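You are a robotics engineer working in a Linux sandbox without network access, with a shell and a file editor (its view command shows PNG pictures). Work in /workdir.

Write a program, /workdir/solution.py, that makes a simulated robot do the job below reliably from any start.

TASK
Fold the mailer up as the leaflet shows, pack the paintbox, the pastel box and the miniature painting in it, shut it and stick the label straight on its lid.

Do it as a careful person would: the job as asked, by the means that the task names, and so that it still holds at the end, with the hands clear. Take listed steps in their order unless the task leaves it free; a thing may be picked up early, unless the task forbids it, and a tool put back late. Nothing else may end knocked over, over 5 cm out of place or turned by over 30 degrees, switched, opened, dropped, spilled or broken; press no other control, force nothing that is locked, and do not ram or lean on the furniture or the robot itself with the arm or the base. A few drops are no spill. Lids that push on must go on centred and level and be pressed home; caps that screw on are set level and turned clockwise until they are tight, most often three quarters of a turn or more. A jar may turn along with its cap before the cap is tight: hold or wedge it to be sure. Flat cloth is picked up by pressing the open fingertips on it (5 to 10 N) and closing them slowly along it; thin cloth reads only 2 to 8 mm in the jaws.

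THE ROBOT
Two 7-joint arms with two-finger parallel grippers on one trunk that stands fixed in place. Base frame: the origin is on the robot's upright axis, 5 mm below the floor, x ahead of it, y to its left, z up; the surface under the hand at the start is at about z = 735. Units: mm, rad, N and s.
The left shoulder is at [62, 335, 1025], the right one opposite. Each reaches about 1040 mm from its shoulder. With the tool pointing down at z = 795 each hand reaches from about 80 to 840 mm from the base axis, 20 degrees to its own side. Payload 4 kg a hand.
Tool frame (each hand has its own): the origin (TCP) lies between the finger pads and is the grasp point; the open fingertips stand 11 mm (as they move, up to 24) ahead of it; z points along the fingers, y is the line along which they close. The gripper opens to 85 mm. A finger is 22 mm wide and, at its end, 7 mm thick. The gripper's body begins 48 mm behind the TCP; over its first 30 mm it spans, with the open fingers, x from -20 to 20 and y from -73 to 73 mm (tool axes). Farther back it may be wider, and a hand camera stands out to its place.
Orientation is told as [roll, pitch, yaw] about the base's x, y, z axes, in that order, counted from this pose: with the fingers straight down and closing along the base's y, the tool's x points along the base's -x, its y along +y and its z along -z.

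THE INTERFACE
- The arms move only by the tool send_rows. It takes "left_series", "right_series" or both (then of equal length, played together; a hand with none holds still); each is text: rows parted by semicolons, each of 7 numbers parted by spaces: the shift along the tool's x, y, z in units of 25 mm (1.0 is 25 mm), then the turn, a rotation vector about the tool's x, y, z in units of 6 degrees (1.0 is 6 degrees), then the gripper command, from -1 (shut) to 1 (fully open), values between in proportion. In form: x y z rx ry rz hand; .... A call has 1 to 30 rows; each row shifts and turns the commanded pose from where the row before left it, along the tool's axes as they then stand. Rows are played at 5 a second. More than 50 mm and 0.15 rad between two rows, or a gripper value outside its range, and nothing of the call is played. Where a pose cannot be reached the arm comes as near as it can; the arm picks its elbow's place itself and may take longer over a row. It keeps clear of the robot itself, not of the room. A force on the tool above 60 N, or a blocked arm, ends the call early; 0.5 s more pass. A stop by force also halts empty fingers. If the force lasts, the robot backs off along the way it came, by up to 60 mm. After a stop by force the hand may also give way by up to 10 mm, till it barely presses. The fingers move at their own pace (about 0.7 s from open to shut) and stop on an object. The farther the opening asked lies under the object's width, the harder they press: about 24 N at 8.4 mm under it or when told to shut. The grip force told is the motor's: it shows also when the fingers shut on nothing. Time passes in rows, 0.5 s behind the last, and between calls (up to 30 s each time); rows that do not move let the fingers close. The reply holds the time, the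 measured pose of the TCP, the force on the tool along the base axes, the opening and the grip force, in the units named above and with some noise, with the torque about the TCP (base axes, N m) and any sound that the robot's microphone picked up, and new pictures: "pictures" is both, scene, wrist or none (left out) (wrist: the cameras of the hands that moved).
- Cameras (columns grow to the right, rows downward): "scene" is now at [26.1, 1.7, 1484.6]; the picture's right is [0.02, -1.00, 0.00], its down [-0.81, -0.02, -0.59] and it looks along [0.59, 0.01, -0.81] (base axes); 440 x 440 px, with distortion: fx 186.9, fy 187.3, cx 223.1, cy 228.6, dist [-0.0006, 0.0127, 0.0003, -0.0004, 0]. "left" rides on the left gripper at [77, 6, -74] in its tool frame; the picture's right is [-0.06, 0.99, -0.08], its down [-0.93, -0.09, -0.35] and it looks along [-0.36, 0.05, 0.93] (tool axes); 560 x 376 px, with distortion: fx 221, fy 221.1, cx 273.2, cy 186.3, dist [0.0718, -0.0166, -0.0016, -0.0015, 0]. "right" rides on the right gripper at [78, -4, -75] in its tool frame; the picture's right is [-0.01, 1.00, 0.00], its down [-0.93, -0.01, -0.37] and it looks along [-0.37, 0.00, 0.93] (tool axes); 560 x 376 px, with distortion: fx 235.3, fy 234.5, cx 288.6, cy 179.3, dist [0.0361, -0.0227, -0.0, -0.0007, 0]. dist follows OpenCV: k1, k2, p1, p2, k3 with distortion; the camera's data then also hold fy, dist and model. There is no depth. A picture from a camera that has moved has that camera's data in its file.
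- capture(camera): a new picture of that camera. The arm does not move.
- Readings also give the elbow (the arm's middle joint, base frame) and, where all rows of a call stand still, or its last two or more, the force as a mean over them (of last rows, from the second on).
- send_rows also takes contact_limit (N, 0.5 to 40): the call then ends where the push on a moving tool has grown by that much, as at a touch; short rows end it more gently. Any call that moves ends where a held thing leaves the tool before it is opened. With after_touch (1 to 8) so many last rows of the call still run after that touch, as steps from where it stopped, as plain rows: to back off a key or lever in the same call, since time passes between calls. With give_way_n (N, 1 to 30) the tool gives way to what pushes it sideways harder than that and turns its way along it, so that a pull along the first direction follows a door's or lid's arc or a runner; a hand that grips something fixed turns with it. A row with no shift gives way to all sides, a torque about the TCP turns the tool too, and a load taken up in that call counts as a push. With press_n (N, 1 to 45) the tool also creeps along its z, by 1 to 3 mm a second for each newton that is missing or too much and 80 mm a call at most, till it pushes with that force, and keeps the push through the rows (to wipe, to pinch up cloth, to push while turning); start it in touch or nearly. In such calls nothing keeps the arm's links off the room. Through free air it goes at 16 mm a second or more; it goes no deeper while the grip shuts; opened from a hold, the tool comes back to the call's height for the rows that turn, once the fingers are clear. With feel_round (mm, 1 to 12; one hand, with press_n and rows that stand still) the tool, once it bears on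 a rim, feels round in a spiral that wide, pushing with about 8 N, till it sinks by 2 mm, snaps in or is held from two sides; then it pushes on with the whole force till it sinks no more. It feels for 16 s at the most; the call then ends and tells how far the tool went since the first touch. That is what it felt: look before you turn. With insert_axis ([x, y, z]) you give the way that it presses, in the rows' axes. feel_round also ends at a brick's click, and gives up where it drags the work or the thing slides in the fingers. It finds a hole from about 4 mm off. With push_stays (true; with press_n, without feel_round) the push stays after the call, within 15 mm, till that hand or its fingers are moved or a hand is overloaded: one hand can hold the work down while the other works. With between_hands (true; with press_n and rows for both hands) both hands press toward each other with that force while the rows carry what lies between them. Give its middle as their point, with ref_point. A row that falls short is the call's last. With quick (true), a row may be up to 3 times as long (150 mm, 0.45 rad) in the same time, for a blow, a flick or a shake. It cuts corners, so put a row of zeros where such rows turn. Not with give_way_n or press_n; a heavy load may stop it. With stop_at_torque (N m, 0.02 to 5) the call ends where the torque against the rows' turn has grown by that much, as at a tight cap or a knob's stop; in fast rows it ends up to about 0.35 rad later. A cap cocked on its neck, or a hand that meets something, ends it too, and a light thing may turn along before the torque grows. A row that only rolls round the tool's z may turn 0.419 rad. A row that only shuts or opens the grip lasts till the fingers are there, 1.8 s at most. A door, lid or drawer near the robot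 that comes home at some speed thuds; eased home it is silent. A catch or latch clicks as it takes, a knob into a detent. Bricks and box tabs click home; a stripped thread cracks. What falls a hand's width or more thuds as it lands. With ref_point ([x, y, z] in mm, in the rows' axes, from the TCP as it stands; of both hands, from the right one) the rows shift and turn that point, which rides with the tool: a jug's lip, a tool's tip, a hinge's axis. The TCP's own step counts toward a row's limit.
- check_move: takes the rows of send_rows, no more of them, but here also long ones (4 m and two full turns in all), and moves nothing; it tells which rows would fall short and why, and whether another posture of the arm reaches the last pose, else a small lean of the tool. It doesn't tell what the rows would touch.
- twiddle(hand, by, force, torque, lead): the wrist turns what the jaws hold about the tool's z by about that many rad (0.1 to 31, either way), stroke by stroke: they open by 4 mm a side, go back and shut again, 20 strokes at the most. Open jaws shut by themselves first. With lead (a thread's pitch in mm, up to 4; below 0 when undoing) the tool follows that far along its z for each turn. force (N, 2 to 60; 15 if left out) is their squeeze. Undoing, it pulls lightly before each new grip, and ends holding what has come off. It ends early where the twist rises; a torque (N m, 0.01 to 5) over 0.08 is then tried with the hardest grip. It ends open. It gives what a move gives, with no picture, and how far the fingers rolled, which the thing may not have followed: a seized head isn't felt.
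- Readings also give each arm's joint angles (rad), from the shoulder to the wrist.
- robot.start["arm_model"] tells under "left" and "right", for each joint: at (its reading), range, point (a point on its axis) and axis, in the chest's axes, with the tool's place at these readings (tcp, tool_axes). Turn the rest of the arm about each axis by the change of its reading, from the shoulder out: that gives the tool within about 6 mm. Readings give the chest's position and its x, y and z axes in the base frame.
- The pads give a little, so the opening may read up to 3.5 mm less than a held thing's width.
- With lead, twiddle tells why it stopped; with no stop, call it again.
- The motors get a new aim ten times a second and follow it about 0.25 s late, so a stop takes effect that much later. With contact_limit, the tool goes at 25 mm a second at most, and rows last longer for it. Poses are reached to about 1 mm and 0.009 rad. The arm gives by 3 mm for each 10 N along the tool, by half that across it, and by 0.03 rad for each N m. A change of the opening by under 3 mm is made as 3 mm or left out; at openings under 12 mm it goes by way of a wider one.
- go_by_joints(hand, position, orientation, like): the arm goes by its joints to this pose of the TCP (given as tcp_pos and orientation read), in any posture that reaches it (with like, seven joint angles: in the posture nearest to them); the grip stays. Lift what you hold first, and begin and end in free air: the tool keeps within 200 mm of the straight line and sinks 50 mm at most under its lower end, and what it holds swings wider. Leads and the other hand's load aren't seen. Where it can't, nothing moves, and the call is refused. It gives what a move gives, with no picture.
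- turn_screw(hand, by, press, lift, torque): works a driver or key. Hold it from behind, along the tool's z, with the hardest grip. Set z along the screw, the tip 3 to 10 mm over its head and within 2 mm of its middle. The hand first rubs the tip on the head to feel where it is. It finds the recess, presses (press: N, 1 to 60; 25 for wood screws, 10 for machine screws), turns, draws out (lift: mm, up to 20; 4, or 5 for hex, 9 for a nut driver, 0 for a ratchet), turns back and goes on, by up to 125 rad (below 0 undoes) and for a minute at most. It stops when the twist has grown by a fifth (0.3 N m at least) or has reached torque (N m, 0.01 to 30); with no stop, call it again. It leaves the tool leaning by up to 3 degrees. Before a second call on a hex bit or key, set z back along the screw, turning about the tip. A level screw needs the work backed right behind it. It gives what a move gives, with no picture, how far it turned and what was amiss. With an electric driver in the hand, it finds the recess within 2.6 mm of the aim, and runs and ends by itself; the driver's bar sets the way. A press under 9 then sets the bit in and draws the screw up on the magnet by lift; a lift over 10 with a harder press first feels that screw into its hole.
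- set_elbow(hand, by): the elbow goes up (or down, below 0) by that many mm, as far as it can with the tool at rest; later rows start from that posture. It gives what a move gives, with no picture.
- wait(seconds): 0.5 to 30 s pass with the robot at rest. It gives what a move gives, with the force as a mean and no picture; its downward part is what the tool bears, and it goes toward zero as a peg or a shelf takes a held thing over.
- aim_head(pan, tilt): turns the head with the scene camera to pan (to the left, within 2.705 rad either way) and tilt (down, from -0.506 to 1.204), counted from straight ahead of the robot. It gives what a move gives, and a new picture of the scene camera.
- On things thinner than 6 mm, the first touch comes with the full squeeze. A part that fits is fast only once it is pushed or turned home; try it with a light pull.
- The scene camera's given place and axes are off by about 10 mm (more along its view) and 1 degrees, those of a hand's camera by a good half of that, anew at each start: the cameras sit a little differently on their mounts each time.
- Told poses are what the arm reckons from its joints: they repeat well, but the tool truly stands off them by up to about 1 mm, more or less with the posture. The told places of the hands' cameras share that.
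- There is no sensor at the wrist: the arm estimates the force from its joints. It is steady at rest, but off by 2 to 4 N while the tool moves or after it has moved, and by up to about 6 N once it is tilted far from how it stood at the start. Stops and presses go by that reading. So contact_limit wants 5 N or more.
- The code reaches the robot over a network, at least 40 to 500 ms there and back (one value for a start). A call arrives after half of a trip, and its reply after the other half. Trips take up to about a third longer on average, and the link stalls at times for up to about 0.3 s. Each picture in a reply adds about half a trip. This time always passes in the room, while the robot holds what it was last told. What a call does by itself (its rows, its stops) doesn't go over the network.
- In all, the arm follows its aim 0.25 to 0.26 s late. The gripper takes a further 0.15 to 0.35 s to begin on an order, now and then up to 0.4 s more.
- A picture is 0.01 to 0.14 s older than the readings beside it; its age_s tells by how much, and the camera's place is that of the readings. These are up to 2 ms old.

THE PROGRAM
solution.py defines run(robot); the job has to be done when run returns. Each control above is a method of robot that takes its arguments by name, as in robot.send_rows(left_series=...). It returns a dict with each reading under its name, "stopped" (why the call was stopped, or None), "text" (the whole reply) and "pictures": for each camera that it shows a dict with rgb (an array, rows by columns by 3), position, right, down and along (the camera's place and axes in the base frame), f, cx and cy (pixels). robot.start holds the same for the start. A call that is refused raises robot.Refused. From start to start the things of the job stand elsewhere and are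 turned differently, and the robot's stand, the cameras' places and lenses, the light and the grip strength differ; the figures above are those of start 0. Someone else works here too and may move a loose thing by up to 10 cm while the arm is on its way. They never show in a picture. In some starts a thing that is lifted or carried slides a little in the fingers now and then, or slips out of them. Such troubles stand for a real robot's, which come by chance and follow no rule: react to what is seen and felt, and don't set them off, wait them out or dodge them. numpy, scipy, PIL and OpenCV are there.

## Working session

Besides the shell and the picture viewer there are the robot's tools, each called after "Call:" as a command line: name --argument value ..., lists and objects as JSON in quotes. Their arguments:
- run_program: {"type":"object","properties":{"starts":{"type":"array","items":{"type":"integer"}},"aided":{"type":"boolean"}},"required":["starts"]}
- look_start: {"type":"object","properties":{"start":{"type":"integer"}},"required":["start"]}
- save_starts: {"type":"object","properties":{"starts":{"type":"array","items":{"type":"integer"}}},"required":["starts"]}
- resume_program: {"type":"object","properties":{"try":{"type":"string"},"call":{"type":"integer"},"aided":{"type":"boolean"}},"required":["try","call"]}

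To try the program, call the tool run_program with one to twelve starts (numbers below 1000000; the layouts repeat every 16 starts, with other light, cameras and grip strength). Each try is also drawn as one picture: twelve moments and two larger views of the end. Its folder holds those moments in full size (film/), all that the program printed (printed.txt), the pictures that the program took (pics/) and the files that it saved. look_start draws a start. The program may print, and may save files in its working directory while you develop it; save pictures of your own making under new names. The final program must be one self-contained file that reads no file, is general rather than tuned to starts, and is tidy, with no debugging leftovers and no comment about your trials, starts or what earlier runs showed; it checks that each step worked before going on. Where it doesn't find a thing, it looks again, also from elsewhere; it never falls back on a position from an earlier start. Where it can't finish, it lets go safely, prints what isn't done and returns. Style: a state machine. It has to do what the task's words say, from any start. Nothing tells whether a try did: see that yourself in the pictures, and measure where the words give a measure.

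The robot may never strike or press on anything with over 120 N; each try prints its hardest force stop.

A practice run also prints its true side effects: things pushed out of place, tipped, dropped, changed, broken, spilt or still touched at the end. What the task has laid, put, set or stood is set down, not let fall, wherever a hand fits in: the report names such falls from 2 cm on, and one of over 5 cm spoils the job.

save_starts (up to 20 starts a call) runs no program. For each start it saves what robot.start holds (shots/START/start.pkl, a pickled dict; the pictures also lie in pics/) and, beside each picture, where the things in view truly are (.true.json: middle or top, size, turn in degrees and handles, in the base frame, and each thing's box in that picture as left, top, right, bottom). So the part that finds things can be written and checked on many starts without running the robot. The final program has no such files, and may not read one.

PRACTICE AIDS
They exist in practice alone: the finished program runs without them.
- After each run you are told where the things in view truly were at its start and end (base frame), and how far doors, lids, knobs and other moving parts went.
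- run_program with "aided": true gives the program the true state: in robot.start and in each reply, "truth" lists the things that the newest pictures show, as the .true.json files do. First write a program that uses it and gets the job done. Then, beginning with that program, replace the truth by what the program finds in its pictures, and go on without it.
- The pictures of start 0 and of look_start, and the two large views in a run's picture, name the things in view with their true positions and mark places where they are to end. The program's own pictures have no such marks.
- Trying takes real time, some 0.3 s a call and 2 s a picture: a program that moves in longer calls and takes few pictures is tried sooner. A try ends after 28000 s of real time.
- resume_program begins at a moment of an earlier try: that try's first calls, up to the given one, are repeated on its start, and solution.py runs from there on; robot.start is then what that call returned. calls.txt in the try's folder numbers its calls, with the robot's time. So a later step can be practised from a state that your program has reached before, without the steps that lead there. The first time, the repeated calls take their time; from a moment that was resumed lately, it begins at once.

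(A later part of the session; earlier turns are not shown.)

```bash
cd /workdir && cat dev/src/f_survey.py dev/src/g_moves.py
```

```text
# ---------------------------------------------------------------- finding things

LABEL_HALF = vec(50, 47.5)
FEEDER_HEIGHT = 75
CORNERS = np.array([(-1, -1), (1, -1), (1, 1), (-1, 1)], float)


def grown(mask, cells):
    return ndimage.distance_transform_edt(~mask) <= cells if mask.any() else mask


def patches(mask, least=0):
    """The connected parts of a mask, largest first."""
    labels, count = ndimage.label(mask)
    areas = np.bincount(labels.ravel())
    return [labels == k for k in sorted(range(1, count + 1), key=lambda k: -areas[k]) if areas[k] >= least]


def bounding_frame(points):
    """The least rectangle round level points: its middle's frame, turned by under 45 degrees, and its half size."""
    yaw = wrapped(cv2.minAreaRect(points[:, :2].astype(np.float32))[2], 90)
    local = points @ turn(Z, yaw)
    return level_frame(*turn(Z, yaw) @ (local.max(0) + local.min(0)) / 2, yaw), np.ptp(local, axis=0)[:2] / 2


def tint(rgb):
    """Two numbers for a colour that do not change with its brightness."""
    logs = np.log(rgb + 12)
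    return np.stack([logs[..., 0] - logs[..., 1], (logs[..., 0] + logs[..., 1] - 2 * logs[..., 2]) / 1.7], -1)


def mailer_cover(plan, eye, mailer):
    outlines = [frame.point(panel.outline @ np.eye(3)[:2]) for frame, panel in zip(mailer.panel_frames(), PANELS.values())]
    return plan.cover(cast(outline, eye, plan.corner[2]) for outline in outlines)


def find_mailer(view, guess, yaws):
    """Search a picture for a mailer that is folded like a guess, in any place and turned from it by any of some yaws."""
    height = guess.frame.o[2] + CARD
    plan = Plan(view, vec(560, 0, height), (640, 900), 6)
    white = np.log(np.maximum(whiteness(plan.rgb), 0) + 25)
    white = np.where(plan.seen, white, np.median(white[plan.seen])).astype(np.float32)
    best = (-np.inf,)
    for yaw in yaws:
        shape = guess.shifted(0, 0, yaw)
        points, normals, _ = (part[shape.telling(view.eye)] for part in shape.marks(view.eye))
        stencil = np.zeros((151, 151), np.float32)
        for offset in (-12, -6, 6, 12):
            cells = 75.5 + (cast(points + offset * normals, view.eye, height) - guess.frame.o)[:, :2] / plan.grain
            columns, rows = np.clip(cells, 0, 150).astype(int).T
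            np.add.at(stencil, (rows, columns), -np.sign(offset))
        _, score, _, cell = cv2.minMaxLoc(cv2.filter2D(white, -1, stencil))
        best = max(best, (score, yaw, cell))
    return guess._replace(frame=level_frame(*plan.point(best[2]) - Z * CARD, guess.frame.yaw + best[1]))


def fit_mailer(views, guess, creases):
    """Slide and turn a mailer and bend some of its creases, until it meets the edges in the views."""
    def shape(values):
        return guess.shifted(*values[:3]).bent({name: guess.angle(name) + value for name, value in zip(creases, values[3:])})

    return shape(fit_edges(views, shape, vec(8, 8, 3, *[5] * len(creases)), (14, 8, 4, 2.5)))


def track_mailer(views, guess, creases):
    """Fit a mailer to the views, and search the whole range of each crease whose panels then are not where they seem."""
    best = fit_mailer(views, guess, creases)
    for crease in (name for name in PANELS if name in creases):
        if agreement(views, best, np.array([hangs_on(name, crease) for name in PANELS])[RIM.panels]) < 0.6:
            other = max((best.bent({crease: angle}) for angle in range(-20, 125, 4)), key=partial(evidence, views, 3))
            if abs(other.angle(crease) - best.angle(crease)) > 4:
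                best = max(best, fit_mailer(views, other, creases), key=partial(evidence, views, 1.3))
    return best


class Table(NamedTuple):
    """The table top, in a frame with x toward the wall, and the leaflet that stands on it."""
    frame: Frame
    half: np.ndarray
    leaflet: list

    def inside(self, points):
        return (self.half - abs(self.frame.local(points)[..., :2])).min(-1)

    def top(self):
        return Block(self.frame, (*-self.half - 20, -700), (*self.half + 20, 0))

    def fixtures(self):
        wall = Block(self.frame, (self.half[0] + 10, -2000, -700), (self.half[0] + 500, 2000, 1500))
        return [wall] + self.leaflet


def table_mask(plan, blank):
    """Where a plan shows the same colour as round the blank."""
    colours, brightness = tint(cv2.GaussianBlur(plan.rgb, (0, 0), 1)), plan.rgb.sum(-1)
    ring = grown(blank, 60 / plan.grain) & ~grown(blank, 15 / plan.grain) & plan.seen
    white = np.median(colours[blank & plan.seen], 0)
    wood = np.median(colours[ring], 0) - white
    share = (colours - white) @ wood / (wood @ wood)
    aside = length(colours - white - share[..., None] * wood)
    return (share > 0.55) & (aside < 0.06 + 0.2 * length(wood)) & (brightness > 0.4 * np.median(brightness[ring])) & plan.seen


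def find_table(view, mailer):
    plan = Plan(view, vec(660, 0, mailer.frame.o[2]), (520, 1000), 4)
    blank = mailer_cover(plan, view.eye, mailer)
    wood = ndimage.binary_opening(table_mask(plan, blank), iterations=2)
    frame, half = bounding_frame(plan.points[wood & patches(wood | grown(blank, 4))[0]])
    local = frame.local(plan.points)
    covered = (abs(local[..., :2]) < half - 20).all(-1) & ~wood & ~grown(blank, 4) & plan.seen
    stands = patches(ndimage.binary_opening(covered, np.ones((7, 7))), least=30000 / plan.grain ** 2)
    return Table(frame, half, [block for patch in stands for block in leaflet_blocks(frame, local[patch])])


def leaflet_blocks(table, hidden):
    """Steps that enclose the leaning leaflet, from the part of the table that it hides."""
    def raggedness(yaw):
        depths = hidden @ turn(Z, yaw)[:, 0]
        return np.percentile(depths, 12) - np.percentile(depths, 0.2)

    yaw = min(range(-30, 31), key=raggedness)
    depths, widths, _ = (hidden @ turn(Z, yaw)).T
    front = np.percentile(depths, 0.2) - 6
    foot = widths[depths < front + 50]
    return [Block(table.times(level_frame(0, 0, 0, yaw)), (front + setback, foot.min() - 8, 0), (front + 205, foot.max() + 8, height))
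            for setback, height in ((0, 70), (25, 140), (50, 210), (75, 275))]


class Label(NamedTuple):
    """A flat label, in a frame with y toward the head of its text."""
    frame: Frame
    is_white = True

    def marks(self, eye):
        points, normals = (np.array(part) @ np.eye(3)[:2] for part in zip(*outline_marks(CORNERS * LABEL_HALF, 3)))
        return self.frame.point(points), normals @ self.frame.R.T, np.cross(Z, normals) @ self.frame.R.T

    def telling(self, eye):
        return True

    def shifted(self, x, y, yaw, z=0):
        return Label(self.frame.times(level_frame(x, y, z, yaw)))

    def feeder(self):
        return [Block(self.frame, (-62, -25, -FEEDER_HEIGHT), (62, 97, 2)), Block(self.frame, (-50, -48, -3), (50, 48, 2))]


def find_label(view, mailer, table):
    """Search a picture for the white label, and tell by the dark feeder under it which way it faces."""
    plan = Plan(view, vec(580, 0, table.frame.o[2] + FEEDER_HEIGHT), (440, 800), 2.5)
    free = ~grown(mailer_cover(plan, view.eye, mailer), 2) & plan.seen & (table.inside(plan.points) > -90)
    white, light = np.log(ndimage.grey_closing(plan.rgb.min(-1), 5) + 20), np.log(plan.rgb.max(-1) + 20)
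    white[~free] = np.median(white[free])
    offsets = np.stack(np.meshgrid(*[np.arange(-34, 35) * plan.grain] * 2), -1)
    found = []
    for yaw in range(0, 90, 5):
        beyond = abs(offsets @ turn(Z, yaw)[:2, :2]).max(-1) - LABEL_HALF.mean()
        paper, border = abs(beyond + 10) < 10, abs(beyond - 5) < 5
        contrasts = cv2.filter2D(white, -1, paper / paper.sum() - border / border.sum())
        _, contrast, _, cell = cv2.minMaxLoc(contrasts, free.astype(np.uint8))
        for facing in range(yaw, 360, 90):
            label = Label(level_frame(*plan.point(cell), facing))
            feeder, sheet = (plan.cover([cast(block.corners(), view.eye, plan.corner[2])]) for block in label.feeder())
            found.append((contrast + light[sheet].mean() - light[feeder & ~sheet].mean(), label))
    return max(found, key=lambda entry: entry[0])[1]


def fit_level(views, shape, leeway, reaches=(7, 4, 2.5, 2.5)):
    """Slide and turn a shape, and raise it if a fourth leeway is given, until it meets the edges in the views."""
    return shape.shifted(*fit_edges(views, lambda values: shape.shifted(*values), vec(*leeway), reaches))


PAINTING, PASTELS, PAINTBOX = "miniature painting", "pastel box", "paintbox"
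USUAL_HALF = {PAINTING: vec(38, 25.5), PASTELS: vec(35, 24), PAINTBOX: vec(55, 23)}
ITEM_HEIGHT = 16


class Item(NamedTuple):
    """A flat box, in a frame under its middle with x along its length."""
    frame: Frame
    half: np.ndarray
    is_white = False

    def marks(self, eye):
        points, normals = (np.array(part) for part in zip(*outline_marks(CORNERS, 0.1)))
        points, normals = self.frame.point(points * self.half @ np.eye(3)[:2]), normals @ self.frame.R.T[:2]
        is_turned_away = ((points - eye) * normals).sum(1, keepdims=True) > 0
        return points + Z * ITEM_HEIGHT * is_turned_away, normals, np.cross(Z, normals)

    def telling(self, eye):
        return True

    def shifted(self, x, y, yaw, longer=0, wider=0):
        return Item(self.frame.times(level_frame(x, y, 0, yaw)), self.half + (longer, wider))

    def block(self):
        return Block(self.frame, (*-self.half, 0), (*self.half, ITEM_HEIGHT + 1))


def find_item(name, plan, ground):
    """Search the ground of a plan for an item by its size and colours; None if it is not there."""
    if not ground.any():
        return None
    logs = np.log(plan.rgb + 12)
    logs = np.where(ground[..., None], logs, np.median(logs[ground], 0))
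    coarse = ndimage.median_filter(logs[::round(20 / plan.grain), ::round(20 / plan.grain)], (15, 15, 1))
    red, green, blue = np.moveaxis(logs - cv2.resize(coarse, logs.shape[1::-1]), -1, 0) * ground
    odd = np.minimum(1, np.hypot(red - green, green - blue) / 0.35 + np.maximum(abs(green) - 0.2, 0) / 0.4)
    teal, purple = red - green < -0.3, (blue - green > 0.35) & (red - green > 0.05)
    orange = (red - green > 0.08) & (blue - green < 0.1)
    colour = {PAINTING: 2.0 * purple - teal, PASTELS: 0.6 * orange - 3.0 * purple - 3.0 * teal, PAINTBOX: 1.0 * teal - orange}[name]
    offsets = np.stack(np.meshgrid(*[np.arange(-round(80 / plan.grain), round(80 / plan.grain) + 1) * plan.grain] * 2), -1)
    best = (-np.inf,)
    for yaw in range(0, 180, 6):
        beyond = (abs(offsets @ turn(Z, yaw)[:2, :2]) - USUAL_HALF[name]).max(-1)
        top, border = (part / part.sum() for part in (beyond < 0, abs(beyond - 7) < 7))
        _, score, _, cell = cv2.minMaxLoc(cv2.filter2D(odd, -1, top - border) + cv2.filter2D(colour, -1, top))
        best = max(best, (score, yaw, cell))
    score, yaw, cell = best
    return Item(level_frame(*plan.point(cell) - Z * ITEM_HEIGHT, yaw), USUAL_HALF[name]) if score > 0.6 else None


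# ---------------------------------------------------------------- hand poses, in the mailer's frame

def ramp(value, *knots):
    """Interpolate between (value, result) knots."""
    return np.interp(value, *zip(*knots))


def sweep(pose_at, start, end, step=7):
    return [pose_at(angle) for angle in np.linspace(start, end, int(abs(end - start) / step) + 2)]


def inward_tool(side, lean, tilt=0):
    """Fingers that close along y, with the hand leaning out to a side and tilted to the front."""
    return turn(X, tilt) @ turn(Y, side * lean) @ tool_axes(-Z, -side * X)


def sideways_tool(side, lean, yaw=0):
    """Fingers that close along x, with the hand leaning out to a side and swung round to the front."""
    return turn(Z, -side * yaw) @ turn(Y, side * lean) @ tool_axes(-Z, -Y)


def straddling_tool(side, lean, tilt):
    return turn(Y, side * lean) @ turn(X, tilt) @ tool_axes(-Z, -Y)


def finger_points(opening, fingers=(-1, 1)):
    """Points on the edges of the fingers, in tool axes from the middle of their tips."""
    return np.array([(x, finger * (opening / 2 + back * (6 if height < 5 else 13)), -height)
                     for x, finger, back, height in product((-11, 11), fingers, (0, 1), range(40))])


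def behind(angles, name, point, R, opening=0, gap=0):
    """The pose with the fingertips behind a point of a panel, and the fingers against the panel's outer face."""
    frame, outline = folded(angles)[name], PANELS[name].outline
    points = vec(*point, 0) + finger_points(opening) @ R.T @ frame.R
    lead = points[(abs(points[:, :2]) < abs(outline).max(0)).all(1), 2].max()
    return tip_at(frame.point(vec(*point, -CARD / 2 - lead - gap)), R, opening)


def pin_pose(point, R):
    return tip_at((*point, 0), R, 0).resting(CARD)


def rocking_pin(side, rock):
    return pin_pose((side * 50, 49), turn(X, -rock) @ turn(Y, side * 30) @ tool_axes(-Z, Y))


def middle_pin(side):
    return pin_pose((side * 0.5, -11), inward_tool(side, 30, 10))


def flap_pin(side):
    return pin_pose((side * 164, 0), turn(Y, side * 40) @ tool_axes(-Z, Y))


def base_pin(side):
    return pin_pose((side * 30, -10), sideways_tool(side, 30))


def dragging(point, partner, shoulder, spin):
    """In the base frame: a fingertip on the card, leaning away from its partner and so that the wrist is in easy reach."""
    apart, to_shoulder = unit(point - partner), (shoulder - point) * (1, 1, 0)
    lean = 0.1 * apart + ramp(length(to_shoulder), (300, -0.4), (560, 0), (800, 0.45)) * unit(to_shoulder)
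    return tip_at(point, tool_axes(-Z - lean, turn(Z, spin) @ X), 0).resting(point[2] + CARD)


def flap_dragging(side):
    return pin_pose((side * 205, -10), inward_tool(side, 10))


class Walk(NamedTuple):
    """Works the fingertips under a flat edge: one pushes on it and rolls it up, then the other slips below."""
    hover: Pose
    on_card: Pose
    at_edge: Pose
    inward: np.ndarray
    path: list


def edge_walk(edge, inward, along, span, inset, opening=14, roll=30, yaw=14, push=3.5):
    """The walk at a point of an edge that is a span away from its crease; the card is felt for at an inset."""
    upright, spread = tool_axes(-Z, inward), opening / 2 + 2.7
    first = vec(11, spread * np.sign(upright[:, 1] @ along), -2)
    second = first * (1, -1, 1) - Z * 2 * spread * sind(roll) / cosd(roll)

    def step(finger, yawed, rolled, pitched, height=0.8, depth=push):
        R = turn(np.cross(inward, Z), pitched) @ turn(np.cross(along, inward), yawed) @ turn(np.cross(along, Z), rolled) @ upright
        pose = tip_at(edge - (finger is second) * along * 2 * spread / cosd(roll), R, opening, finger)
        rise = height - pose.lowest
        return pose.moved(Z * rise + inward * (depth + max(rise - 2, 0) ** 2 / 2 / span))

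    at_edge = step(first, yaw, -1, -2, 0, 0)
    path = [step(first, yaw, -1, -2, -0.2, depth) for depth in (-3, push)]
    path += [step(first, yaw, roll * share, 0) for share in (1 / 3, 2 / 3, 1)] + [step(first, 0, roll, 0)]
    path += [step(second, -yaw, rolled, pitched) for rolled, pitched in ((roll, 0), (roll / 2, 2), (0, 6))]
    path += [step(second, 0, 0, 18), step(second, 0, 0, 32), step(second, 0, 0, 45, depth=push + 2)]
    on_card = at_edge.moved(inward * inset + Z * CARD)
    return Walk(on_card.raised(50), on_card, at_edge, inward, path)


def front_walk(side):
    return edge_walk(vec(side * 25, -127.1, 0), Y, side * X, 110, 30, opening=44, roll=16, yaw=9, push=4)


def tuck_walk(side):
    return edge_walk(vec(side * 82.4, 275, 0), -side * X, Y, 300, 20)


def flap_walk(side):
    return edge_walk(vec(side * 243, 8, 0), -side * X, Y, 145, 20)


def front_raising(angle):
    radius, up_the_finger = (69.6, 14) if angle <= 45 else (55.6, 0)
    point = folded({FRONT: angle})[FRONT].point(vec(0, -57.5 - radius, -CARD / 2))
    return tip_at(point, turn(X, 45) @ tool_axes(-Z, Y), 44, vec(11, 0, -up_the_finger))


def front_creasing(side, angle):
    radius = ramp(angle, (30, 66), (60, 58), (110, 52), (150, 62))
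    return behind({FRONT: angle}, FRONT, (side * 26, -57.5 - radius), inward_tool(side, 0, ramp(angle, (30, 28), (90, 20), (150, 12))))


def back_tool(side, angle):
    lean = inward_tool(side, ramp(angle, (90, 45), (130, 25)))
    return turn(X, ramp(angle, (100, 0), (130, -10))) @ turn(Z, side * ramp(angle, (25, 0), (70, 12))) @ lean


def back_raising(side, angle):
    x = side * ramp(angle, (8, 80), (20, 74), (70, 66), (130, 55))
    return behind({BACK: angle}, TUCK, (x, 261.5), back_tool(side, angle), ramp(angle, (8, 14), (25, 0)))


def back_creasing(side, angle):
    return behind({BACK: angle}, BACK, (0, 119.5), back_tool(side, angle))


def ear_folding(side, wall, wall_angle, angle, gap=0):
    if wall == BACK:
        lean, yaw = ramp(angle, (10, 45), (50, 52), (100, 50), (150, 40)), ramp(angle, (50, 0), (150, 36))
        R = turn(X, ramp(angle, (10, -22), (60, 0))) @ sideways_tool(side, lean, yaw)
    else:
        lean, yaw = ramp(angle, (0, 0), (80, 25)), ramp(angle, (0, -20), (80, 0))
        R = turn(X, ramp(angle, (10, 10), (70, 0))) @ sideways_tool(side, lean, yaw)
    point = side * ramp(angle, (30, 140), (80, 133), (110, 133), (150, 139)), 69.5 * PANELS[wall].outward[1]
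    pose = behind({wall: wall_angle, (EAR, side, wall): angle}, (EAR, side, wall), point, R, gap=gap)
    return pose.raised(6.5 - pose.tip[2] - (finger_points(0) @ R[2]).min())


def overfolding(pose_at, start, end, step=7):
    """The way in behind a small flap, and round with it."""
    return [pose_at(start, 18).backed(45), pose_at(start, 14), *sweep(pose_at, start, end, step)]


def flap_raising(side, angle):
    R = turn(Y, side * 45) @ tool_axes(-Z, turn(Z, side * ramp(angle, (45, 0), (85, 90))) @ (-side * X))
    point = side * ramp(angle, (8, 240), (25, 232), (60, 228), (90, 215)), ramp(angle, (20, 0), (80, -10))
    return behind({(OUTER, side): angle}, (INNER, side), point, R, ramp(angle, (8, 14), (25, 0)))


def flap_rolling(side, angle):
    """One finger backs the outer wall while the other rolls the inner wall over by an angle."""
    lean, share = min(45, 90 - angle / 2), min(angle / 140, 1)
    R = straddling_tool(side, lean, 26 * share)
    upper = -side * np.sign(R[0, 1])
    frame = folded({(OUTER, side): 90, (TOP, side): min(angle, 70), (INNER, side): max(angle - 70, 0)})[INNER, side]
    lead = (finger_points(0, [upper]) @ R.T @ frame.R)[:, 2].max()
    point = frame.point(vec(side * 211, 30 * share - 10, -CARD / 2 - lead))
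    opening = max((100 - side * point[0]) / cosd(lean), ramp(angle, (0, 30), (60, 60)) * (angle < 90))
    return tip_at(point, R, opening, Y * upper * opening / 2)


def wall_straddling(side, y, height, opening, tilt=26):
    """A finger on each face of a side wall, the outer one touching."""
    return tip_at((side * (100 - opening / 2), y, height), straddling_tool(side, 0, tilt), opening)


def deep_hold(side):
    """The fingers round a side wall, with the palm on its top."""
    return wall_straddling(side, 20, 14, 10)


def light_hold(side):
    """The fingers round the front end of a side wall, clear of the lid."""
    return wall_straddling(side, -22, 42, 10, 32)


def packing(side, is_long, height):
    """The way in under the lid for an item that is laid down at a height; a long one lies along the mailer."""
    R = turn(X, 5) @ tool_axes(-Z, side * X) if is_long else turn(X, 12) @ tool_axes(-Z, -Y)
    y = -9 if is_long else -2
    return [tip_at((0, y - ahead, z), R, 48).opened(0) for ahead, z in ((70, 136), (20, 91), (0, 76), (0, height + 6))]


def wing_folding(side, angles, angle, gap=0):
    R = turn(X, ramp(angle, (0, -5), (50, 0), (100, 15), (160, 25))) @ sideways_tool(side, ramp(angle, (40, 62), (160, 45)))
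    point = side * ramp(angle, (20, 137), (70, 129), (120, 129), (160, 139)), 190
    return behind({**angles, (WING, side): angle}, (WING, side), point, R, gap=gap)


def tuck_gripping(side, angles, angle):
    grip = tip_at((side * 60, 281, 0), tool_axes(vec(-side * sind(75), -cosd(75), 0), Y), CARD)
    return folded({**angles, TUCK: angle})[TUCK].pose(grip).opened(0)


def lid_clasping(side, angles, gap=0):
    """One finger behind the lid and the other on the tuck flap, which keeps the flap folded."""
    frames = folded(angles)
    R = inward_tool(side, 0, angles[LID] + ramp(angles[LID], (0, -20), (20, -35)))
    rear = np.sign(R[1, 1])
    on_flap, on_lid = frames[TUCK].point(vec(side * 40, 284, -CARD / 2)), frames[LID].point(vec(0, 239, -CARD / 2))
    opening = (on_lid - on_flap) @ frames[LID].R[:, 2] / (rear * R[:, 1] @ frames[LID].R[:, 2]) + gap
    return tip_at(on_flap, R, opening, -Y * rear * opening / 2)


def lid_pushing(side, angles, tilt, opening):
    """The rear finger on the lid and the other ahead of the box."""
    R = inward_tool(side, 0, tilt)
    return tip_at(folded(angles)[LID].point(vec(side * 40, 194, -CARD / 2)), R, opening, Y * np.sign(R[1, 1]) * opening / 2)


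def label_pinching(side, skew):
    """In the label's frame: a level grip on its front corner on a side, skewed out from the front."""
    along = vec(-side * sind(skew), cosd(skew), 0)
    return tip_at((side * 29, -38, 0), tool_axes(along, np.cross(side * Z, along)), 0)
```

```bash
cd /workdir && cat dev/src/c_rig.py dev/src/h_plan.py dev/src/z_dev.py
```

```text
# ---------------------------------------------------------------- the robot

TOOL_DOWN = np.diag([-1.0, 1.0, -1.0])
NAMES = {RIGHT: "right", LEFT: "left"}
BODY_PARTS = [((-130, -480, -1000), (160, 480, -285)), ((-110, -50, -285), (-10, 50, 420)), ((-120, -110, 400), (70, 110, 560))]


class Rig:
    """The robot: plays paths given in the base frame, and keeps the newest readings."""

    def __init__(self, robot):
        self.robot = robot
        self.readings = dict(robot.start)
        self.clicks = 0
        self.chest = Frame(vec(*robot.start["chest position"]), np.array(robot.start["chest axes"]).T)
        self.hands = {side: Hand(self, side) for side in SIDES}

    def call(self, control, **arguments):
        try:
            reply = getattr(self.robot, control)(**arguments)
        except self.robot.Refused as refusal:
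            raise Trouble(f"{control} was refused: {refusal}") from None
        self.readings.update(reply)
        self.clicks += reply["text"].count("click")
        return reply

    def wait(self, seconds):
        self.call("wait", seconds=seconds)

    def picture(self, camera):
        return self.call("capture", camera=camera)["pictures"][camera]

    def play(self, paths, stride=45, swing=0.14, settle=0, **limits):
        """Move hands together along equally long paths, by at most a stride and a swing for each row."""
        rows = {hand: [] for hand in paths}
        for stage in zip(*(pairwise([hand.aim, *path]) for hand, path in paths.items())):
            steps = max(steps_between(a, b, stride, swing) for a, b in stage)
            for hand, (a, b) in zip(paths, stage):
                rows[hand] += between(a, b, steps)
        rows = {hand: poses + poses[-1:] * settle for hand, poses in rows.items()}
        while any(rows.values()):
            series = {f"{hand.name}_series": ";".join(self.row(a, b) for a, b in pairwise([hand.aim, *poses[:30]]))
                      for hand, poses in rows.items()}
            reply = self.call("send_rows", **series, **limits)
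            if reply["stopped"] or "out of reach" in reply["text"]:
                return self.resume(reply, rows, stride, swing)
            for hand, poses in rows.items():
                hand.aim, rows[hand] = poses[:30][-1], poses[30:]

    def resume(self, reply, rows, stride, swing):
        """Go on after a stop that only tells of card leaving the fingers; any other stop is a trouble."""
        reason = reply["stopped"] or "a pose is out of reach"
        if "held thing left" not in reason:
            for hand in self.hands.values() if reply["stopped"] else rows:
                hand.synchronise()
            raise Trouble(reason)
        played = int(reason.split("row ")[1].split()[0].strip(":")) - 1
        left = len(next(iter(rows.values()))) - played
        rest = {hand: rows[hand][played:] if hand in rows else [hand.aim] * left for hand in self.hands.values()}
        for hand in rest:
            hand.synchronise()
        self.play(rest, stride * 1.05, swing * 1.03)

    @staticmethod
    def row(a, b):
        values = (*(b.p - a.p) @ a.R / 25, *np.degrees(rotation_vector(a.R.T @ b.R)) / 6, np.clip(b.g / 42.5 - 1, -1, 1))
        return " ".join(f"{value:.6f}" for value in values)


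class Hand:
    """One arm with its gripper. Its aim is the commanded pose, from which it lags under a load."""

    def __init__(self, rig, side):
        self.rig, self.side, self.name = rig, side, NAMES[side]
        self.arm = Arm(rig.readings["arm_model"][self.name], rig.chest, side)
        self.body = [Block(rig.chest, low, high) for low, high in BODY_PARTS]
        self.body += [Block(rig.chest, (10, y - 52, -285), (114, y + 52, top)) for y, top in ((-side * 335, -90), (side * 335, 120))]
        self.aim = self.pose
        self.load = NO_LOAD

    def read(self, what):
        return np.array(self.rig.readings[f"{self.name}_{what}"], float)

    @property
    def pose(self):
        R = Rotation.from_euler("xyz", self.read("orientation")).as_matrix() @ TOOL_DOWN
        return Pose(self.read("tcp_pos"), R, float(np.clip(self.read("opening"), 0, 85)))

    @property
    def joints(self):
        return self.read("joint angles")

    def tool_balls(self):
        return np.vstack([hand_balls(self.pose.g), self.load])

    def balls(self):
        centres, radii = self.arm.balls(self.joints[None], self.tool_balls())
        return centres[0], radii

    def around(self, blocks):
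        return Surroundings(self.body + blocks, *self.rig.hands[-self.side].balls())

    def synchronise(self):
        self.aim = self.pose.opened(self.aim.g)

    def move(self, path, **pace):
        self.rig.play({self: path}, **pace)

    def grip(self, opening):
        """Drive the fingers to an opening, and tell the one that they reach."""
        self.move([self.aim.opened(opening)], settle=4)
        return self.pose.g

    def lead(self, force):
        """How far the aim has to lead the tool for it to push with a force."""
        return self.arm.compliance(self.joints) @ force

    def pressing(self, path, force):
        """The aims with which the tool follows a close-set path while it pushes with a force."""
        q, aims = self.joints[None], []
        for pose in path:
            q = self.arm.solve(q, pose, 3)[0]
            aims.append(pose.moved(self.arm.compliance(q[0]) @ force))
        return aims

    def push(self):
        """The force with which the tool pushes, from how far it lags."""
        return np.linalg.solve(self.arm.compliance(self.joints), self.aim.p - self.pose.p)

    def press(self, force):
        """Push down with a force on what the tool rests against."""
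        self.move([self.aim._replace(p=self.pose.p + self.lead(-force * Z))], stride=3, settle=2)

    def relax(self):
        self.move([self.pose.opened(self.aim.g)], stride=8)

    def feel(self, direction, reach):
        """Step in a direction until the tool is held up, and return the pose of the first touch."""
        self.synchronise()
        start = self.aim
        for distance in np.arange(2.5, reach + 2.5, 2.5):
            self.move([start.moved(direction * distance)], settle=1)
            travel = (self.pose.p - start.p) @ direction
            if distance - travel > 1.5:
                return start.moved(direction * travel)
        raise Trouble("the finger met nothing where it should have")

    def bear(self, pose, limit, rounds=7):
        """Push on toward a pose against a springy load, with no more than a limit of force."""
        self.move([pose], stride=5)
        for _ in range(rounds):
            lead = self.aim.p - pose.p + 0.7 * (pose.p - self.pose.p)
            force = length(np.linalg.solve(self.arm.compliance(self.joints), lead))
            self.move([pose.moved(lead * limit / max(force, limit))], stride=4, settle=3)

    def best_ease(self, path, blocks):
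        return self.arm.options(filled_in(path, 60, 0.25), self.joints, Surroundings(self.body + blocks))[1].max(initial=-9)

    def merit(self, path, blocks):
        """How well a path suits the arm and keeps clear of some blocks."""
        return min(self.best_ease(path, blocks), 0.3 + clearance(*swept_balls(path), blocks + self.body).min() / 50)

    def easiest(self, paths, blocks):
        """The path with the most merit, with a liking for the earlier ones."""
        best = (-np.inf, 0)
        for k, path in enumerate(paths):
            if best[0] < 1 - 0.1 * k:
                best = max(best, (self.merit(path, blocks) - 0.1 * k, k))
        return paths[best[1]]

    def reach(self, path, blocks, other_stays=True):
        """Go through free air to the first pose of a path, in a posture that suits all of it."""
        around, rows = self.around(blocks), filled_in(path)
        later = around if other_stays else Surroundings(around.blocks)
        straight = filled_in([self.aim.opened(self.pose.g), path[0]])
        gaps = around.gaps(*swept_balls(straight, self.load))
        is_free = (gaps >= np.minimum(np.minimum(gaps[0], gaps[-1]) - 3, Router.MARGIN)).all()
        direct = self.arm.ease(self.joints[None], straight + rows, later)[0] if is_free else -np.inf
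        if direct < 0.7:
            postures, ease = self.arm.options(rows, self.joints, later)
            ease = np.minimum(ease, self.arm.ease(postures, [], around)) if len(postures) else ease
            merit = ease - 0.1 - 0.08 * abs(postures - self.joints).max(1)
            for k in np.argsort(-merit)[:4]:
                if ease[k] > -0.1 and merit[k] > direct and self.travel(postures[k], around):
                    break
            else:
                if direct < -0.1:
                    raise Trouble(f"the {self.name} arm has no free way to where it is needed")
        self.move(path[:1], settle=1)
        self.synchronise()

    def stand_aside(self, blocks):
        """Take the whole arm out of the head camera's view and the other arm's way."""
        pose = Pose(vec(170, -self.side * 670, 1060), tool_axes(-Z, turn(Z, self.side * 40) @ X), self.aim.g)
        if length(self.pose.p - pose.p) > 20:
            postures = self.arm.postures(pose, vec(self.side * 1.2, 0, 0, 1.7, 0, 1.4, self.side * 2))
            if not self.travel(postures[abs(postures[:, [2, 4]]).sum(1).argmin()], self.around(blocks)):
                self.reach([pose], blocks)

    def travel(self, goal, around):
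        router = Router(self.arm, self.tool_balls(), around, self.joints, goal)
        way = router.search()
        if way is None:
            return False
        for q in [q for a, b in pairwise([self.joints, *way]) for q in router.legs(a, b)]:
            (tcp,), (R,), _, _ = self.arm.forward(q[None])
            orientation = Rotation.from_matrix(R @ TOOL_DOWN).as_euler("xyz")
            try:
                reply = self.rig.call("go_by_joints", hand=self.name, position=tcp.tolist(), orientation=orientation.tolist(),
                                      like=q.tolist())
            except Trouble:
                if abs(q - self.joints).max() < 0.5:
                    raise
                return self.travel((q + self.joints) / 2, around) and self.travel(goal, around)
            for hand in self.rig.hands.values() if reply["stopped"] else [self]:
                hand.synchronise()
            if reply["stopped"]:
                raise Trouble(reply["stopped"])
        return True


# ---------------------------------------------------------------- where on the table to work

def locked(side):
    return {(OUTER, side): 90, (TOP, side): 90, (INNER, side): 90, (EAR, side, FRONT): 90, (EAR, side, BACK): 90}


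UPRIGHT = {FRONT: 89, BACK: 89}
TRAY = {**UPRIGHT, **locked(RIGHT), **locked(LEFT)}
TURNING_POINT = vec(0, 44, 0)
DRAGGING_SPOTS = np.array([(205, 0, 0), (118, 190, 0), (0, 265, 0), (-118, 190, 0), (-205, 0, 0), (-122, -90, 0), (0, -95, 0),
                           (122, -90, 0)])
LABEL_PLACE = vec(22, 2, 72)


def label_laying(side, skew):
    pinch = label_pinching(side, skew)
    return pinch.swung(pinch.tip, turn(X, -15)).moved(LABEL_PLACE).moved(0, 4, 36)


def label_dabbing(side, x, y):
    return tip_at(LABEL_PLACE + (x, y, 0), inward_tool(side, 15), 0).resting(LABEL_PLACE[2])


def wall_work(side):
    """The hands and paths by which the hand on a side creases the front and back walls."""
    back = tuck_walk(side).path[::3] + sweep(partial(back_raising, side), 10, 130, 30) + [back_creasing(side, 149)]
    front = [front_walk(side).hover] + front_walk(side).path[::3] + [front_raising(28), front_raising(66)]
    pins = [rocking_pin(-side, 6), rocking_pin(-side, -9)], [middle_pin(-side)], [flap_pin(-side)]
    return [(side, back), (side, front), (side, sweep(partial(front_creasing, side), 30, 149, 60))] + [(-side, pin) for pin in pins]


def side_work(side):
    rolling = flap_walk(side).path[2::3] + sweep(partial(flap_raising, side), 8, 90, 20)
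    rolling += sweep(partial(flap_rolling, side), 0, 166, 45) + [deep_hold(side)]
    ears = [(side, overfolding(partial(ear_folding, side, wall, 85), -10, 156, 40)) for wall in (BACK, FRONT)]
    return [(side, rolling), *ears, (-side, [base_pin(LEFT) if side == RIGHT else deep_hold(RIGHT)])]


def lid_work(side):
    shutting = [lid_clasping(side, {**TRAY, LID: lid, TUCK: tuck}) for lid, tuck in ((0, 52), (0, 110), (20, 110), (63, 110))]
    shutting = [shutting[0].moved(side * 30, 0, 60), *shutting, *(lid_pushing(side, {**TRAY, LID: lid}, 5, 80) for lid in (65, 89))]
    work = [(side, shutting), (side, sweep(partial(tuck_gripping, side, TRAY), 0, 90, 45)), (RIGHT, [label_laying(RIGHT, 60)])]
    for hand in SIDES:
        holding = light_hold(hand)
        work += [(hand, [holding.backed(70), holding]), (hand, overfolding(partial(wing_folding, hand, TRAY), 0, 162, 55))]
    return work


class Stage(NamedTuple):
    """A part of the folding that is done at one place: its work, the sides that may lead it, the folds made before it,
    and the points that need the table under them."""
    work: Callable
    sides: tuple
    folds: dict
    supported: list


WALLS, RIGHT_SIDE, LEFT_SIDE, CLOSING = range(4)
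STAGES = [Stage(wall_work, SIDES, {}, list(product((-80, 80), (-100, 280), [0])) + [(-170, 0, 0), (170, 0, 0)]),
          Stage(side_work, (RIGHT,), UPRIGHT, list(product((-100, 230), (-60, 60), [0]))),
          Stage(side_work, (LEFT,), {**UPRIGHT, **locked(RIGHT)}, list(product((-230, 100), (-60, 60), [0]))),
          Stage(lid_work, SIDES, TRAY, list(product((-100, 100), (-80, 80), [0])))]


class Place(NamedTuple):
    """How well a place suits a stage, the mailer's frame there, and the side whose hand leads."""
    merit: float
    frame: Frame
    side: int


def low_balls(work, height):
    """The parts of the hands that pass below a height during some work."""
    centres, radii = swept_balls([pose for _, path in work for pose in path])
    is_low = centres[..., 2] - radii < height
    return centres[is_low], np.broadcast_to(radii, is_low.shape)[is_low]


def choose_place(stage, near, hands, table, obstacles):
    """The place at which both arms can best do a stage, with a liking for one near a point."""
    candidates, card = [], card_points(stage.folds)
    for side in stage.sides:
        work = stage.work(side)
        centres, radii = low_balls(work, 320)
        for x, y, yaw in product(range(430, 611, 20), range(-360, 361, 30), range(-130, -49, 8)):
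            frame = level_frame(x, y, table.frame.o[2], yaw)
            gaps = [table.inside(frame.point(stage.supported)), clearance(frame.point(card), 0, obstacles),
                    clearance(frame.point(centres), radii, obstacles)]
            cost = length(frame.o - near) / 2000 + abs(x - 510) / 1500 + abs(y) / 3000 + abs(yaw + 90) / 300
            candidates.append((min(1, np.concatenate(gaps).min() / 35), cost, frame, side, work))
    best = Place(-0.3, None, 0)
    for room, cost, frame, side, work in sorted(candidates, key=lambda entry: entry[1] - entry[0])[:700]:
        for _ in work:
            if room - cost > best.merit:
                room = min(room, hands[work[0][0]].best_ease(frame.path(work[0][1]), obstacles))
            if room - cost > best.merit:
                work.append(work.pop(0))
        if room - cost > best.merit:
            best = Place(room - cost, frame, side)
    if best.frame is None:
        raise Trouble("the table has no room to fold the mailer within reach")
    return best


def sliding_way(start, goal, stage, table, obstacles):
    """Close-set frames on which the mailer slides to where it has room to turn, turns, and slides on to a goal."""
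    ends, swing = [frame.point(TURNING_POINT) for frame in (start, goal)], wrapped(goal.yaw - start.yaw)
    card = card_points(stage.folds) + Z * 20

    def way_through(via, stride):
        stops = [np.append(point, start.yaw + angle) for point, angle in ((ends[0], 0), (via, 0), (via, swing), (ends[1], swing))]
        states = [state for a, b in pairwise(stops) for state in np.linspace(a, b, int(length((b - a) * (1, 1, 0, 4)) / stride) + 2)]
        return [level_frame(*state[:3] - turn(Z, state[3]) @ TURNING_POINT, state[3]) for state in states]

    def cost(via):
        gaps = clearance(np.array([frame.point(card) for frame in way_through(via, 40)]), 0, obstacles).min(1)
        lack = max(0, min(30, gaps[0], gaps[-1]) - gaps.min()) + max(0, 160 - table.inside(via))
        return length(via - ends).sum() + 20 * lack + 2 * np.maximum(0, 30 - gaps).sum()

    return way_through(min((ends[0] + (x, y, 0) for x, y in product(range(-150, 151, 25), repeat=2)), key=cost), 14)


def needed_floor(start, places, table, obstacles):
    """Points on the table over which the mailer will slide or the hands will pass low."""
    points = []
    for stage, place in zip(STAGES, places):
        card = card_points(stage.folds) * (1, 1, 0)
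        points += [frame.point(card) for frame in sliding_way(start, place.frame, stage, table, obstacles)]
        points.append(place.frame.point(low_balls(stage.work(place.side), ITEM_HEIGHT + 25)[0] * (1, 1, 0)))
        start = place.frame
    return np.vstack(points)


def free_spot(item, floor, table, obstacles, shoulder):
    """The nearest place for an item that is off the needed floor, clear of other things and within easy reach."""
    spots = item.frame.o + np.array(list(product(range(-400, 401, 20), range(-500, 501, 20), [0])))
    size = length(item.half)
    lack = np.maximum.reduce([size + 45 - KDTree(floor).query(spots)[0], size + 15 - table.inside(spots),
                              55 - clearance(spots, size, obstacles), abs(length((spots - shoulder)[:, :2]) - 470) - 180])
    spot = spots[(length(spots - item.frame.o) + 20 * np.maximum(lack, 0)).argmin()]
    return item._replace(frame=Frame(spot, item.frame.R))




# DEV
import sys as _sys, time as _time, traceback as _tb
array = np.array
_LOG = open('log.txt', 'w'); _DATA = open('data.txt', 'w'); _SHOTS = open('shots.txt', 'w')
np.set_printoptions(precision=1, suppress=True, linewidth=250); inf = np.inf
def _repr(x):
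    with np.printoptions(precision=12, threshold=10**6, linewidth=10**6): return ' '.join(repr(x).split())
def log(*a): print(*a, file=_LOG, flush=True)
def _short(n): return ''.join(w[0] for w in n.split()[1:]).upper()
def _mine(k):
    if isinstance(k, str): return _short('m ' + k)
    return NAMES[k[1]][0].upper() + (k[2][0].upper() + 'E' if k[0] == EAR else 'LW' if k[0] == WING else _short('m ' + k[0]))
class _Spy:
    def __init__(s, robot):
        s.robot, s.Refused, s.start, s.n, s.job, s.t0, s.truth, s.t = robot, robot.Refused, dict(robot.start), 0, None, _time.time(), {}, 0
    def __getattr__(s, name):
        def call(**k):
            try: r = getattr(s.robot, name)(**k)
            except s.Refused as e: log('   refused', name, e); raise
            s.n += 1; s.t = r.get('t', s.t)
            extra = [l for l in r['text'].split('\n') if not l.startswith(('t:', 'left_', 'right_', 'chest', 'head', 'taken', 'stops so')) and 'joints allow' not in l]
            if extra: log('   #', s.n, extra)
            if name == 'capture':
                s.truth = {t['name']: t for t in r.get('truth', [])}
                print(_repr(dict(n=s.n, camera=k['camera'], truth=s.truth, **s.snapshot())), file=_SHOTS, flush=True)
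            elif _VERBOSE and s.job and getattr(s.job, 'mailer', None):
                j = s.job; j.rig.readings.update(r); f = j.mailer.frame; fr = _sys._getframe(); who = []
                while fr:
                    if isinstance(fr.f_locals.get('self'), Job): who.append('%s:%d' % (fr.f_code.co_name, fr.f_lineno))
                    fr = fr.f_back
                log('    .%d t%.0f %s %s' % (s.n, s.t, name[0], who[0]), *['%s%s F%s g%.1f s%.2f' % (h.name[0], f.local(h.pose.tip), (h.read('force') @ f.R).round().astype(int), h.pose.g, h.arm.slack(h.joints)) for h in j.hands.values() if h.name + '_series' in k or k.get('hand') == h.name])
            return r
        return call
    def snapshot(s):
        j = s.job
        return dict(job={k: v for k, v in j.__dict__.items() if k not in ('rig', 'hands')}, aims={k: (h.aim, h.load.tolist()) for k, h in j.hands.items()},
                    readings={k: v for k, v in j.rig.readings.items() if k.startswith(('left_', 'right_', 'chest', 'arm_model'))})
    def compare(s, tag=''):
        m = s.job.mailer; T = s.truth; true = {_short(n): v['now'] for n, v in T.items() if 'now' in v}; mine = {_mine(k): v for k, v in m.angles.items()}
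        t = ' '.join('%s=%.0f%s' % (k, mine.get(k, 0), '(%.0f)' % true[k] if k in true else '') for k in sorted({*true, *mine}) if (abs(mine.get(k, 0)) > 1.5 or abs(true.get(k, 0)) > 1.5) and k not in map(_mine, s.job.locked_creases))
        e = 'err%s %.1f tilt%d' % (m.frame.local(vec(*T['mailer']['centre'])) - Z * 1.5, wrapped(T['mailer']['yaw'] - m.frame.yaw), T['mailer']['tilt']) if 'mailer' in T else ''
        t += ''.join(' %s%s y%.0f t%d' % (k[:3], m.frame.local(vec(*T[k]['centre'])).round().astype(int), wrapped(T[k]['yaw'] - m.frame.yaw), T[k]['tilt']) for k in (*USUAL_HALF, 'label') if k in T and length(m.frame.local(vec(*T[k]['centre']))) < 130)
        log('  ', tag, '#%d' % s.n, m.frame.o[:2].round(), '%.1f' % m.frame.yaw, e, t)
def print(*a, **k):
    import builtins
    if 'file' in k: builtins.print(*a, **k)
    else: log('!!', ' '.join(map(str, a))[:200])
class _Stop(Exception): pass
_UNTIL = None; _TRUE = False; _FROM = None
def _main(job, saved):
    step, inspect = job.step, job.inspect; skip = [_FROM or saved and saved['state']]
    def step2(state):
        if skip[0] and state.name != skip[0]: return
        skip[0] = None
        print(_repr(dict(n=spy.n, state=state.name, **spy.snapshot())), file=_DATA, flush=True)
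        log('==', state.name, '#%d t%.0f cpu%.0f' % (spy.n, spy.t, _time.process_time()))
        if state.name == _UNTIL: raise _Stop
        step(state)
        if state.name == 'PLAN': log('  ', *['%.2f %s %.0f s%d' % (p.merit, p.frame.o, p.frame.yaw, p.side) for p in job.places])
    def inspect2(*a, **k):
        inspect(*a, **k); spy.compare('I a%.2f' % agreement(spy.views, job.mailer)); T = spy.truth
        if _TRUE and 'mailer' in T:
            true = {_short(n): v['now'] for n, v in T.items() if 'now' in v}
            job.mailer = Mailer(level_frame(*T['mailer']['centre'][:2], job.mailer.frame.o[2], T['mailer']['yaw']), {**job.mailer.angles, **{k: true[_mine(k)] for k in PANELS if _mine(k) in true}})
    mv = job.mailer_views
    def mv2(*a, **k): spy.views = mv(*a, **k); return spy.views
    Job.step, Job.inspect, Job.mailer_views = staticmethod(step2), staticmethod(inspect2), staticmethod(mv2)
    try: job.run()
    except _Stop: pass
def run(robot):
    global spy
    spy = _Spy(robot); saved = eval(_SAVED)
    if saved: spy.start = {**saved['readings'], **{k: v for k, v in spy.start.items() if k != 'arm_model'}}; spy.n = saved['n']
    job = spy.job = Job(spy)
    if saved:
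        job.__dict__.update(saved['job'])
        for k, (aim, load) in saved['aims'].items(): job.hands[k].aim, job.hands[k].load = aim, np.array(load).reshape(-1, 4)
    try: _main(job, saved)
    except Exception: log(_tb.format_exc())
    log('end #%d t%.0f real %.0f..%.0f cpu %.0f' % (spy.n, spy.t, spy.t0 % 1e5, _time.time() % 1e5, _time.process_time()))
```

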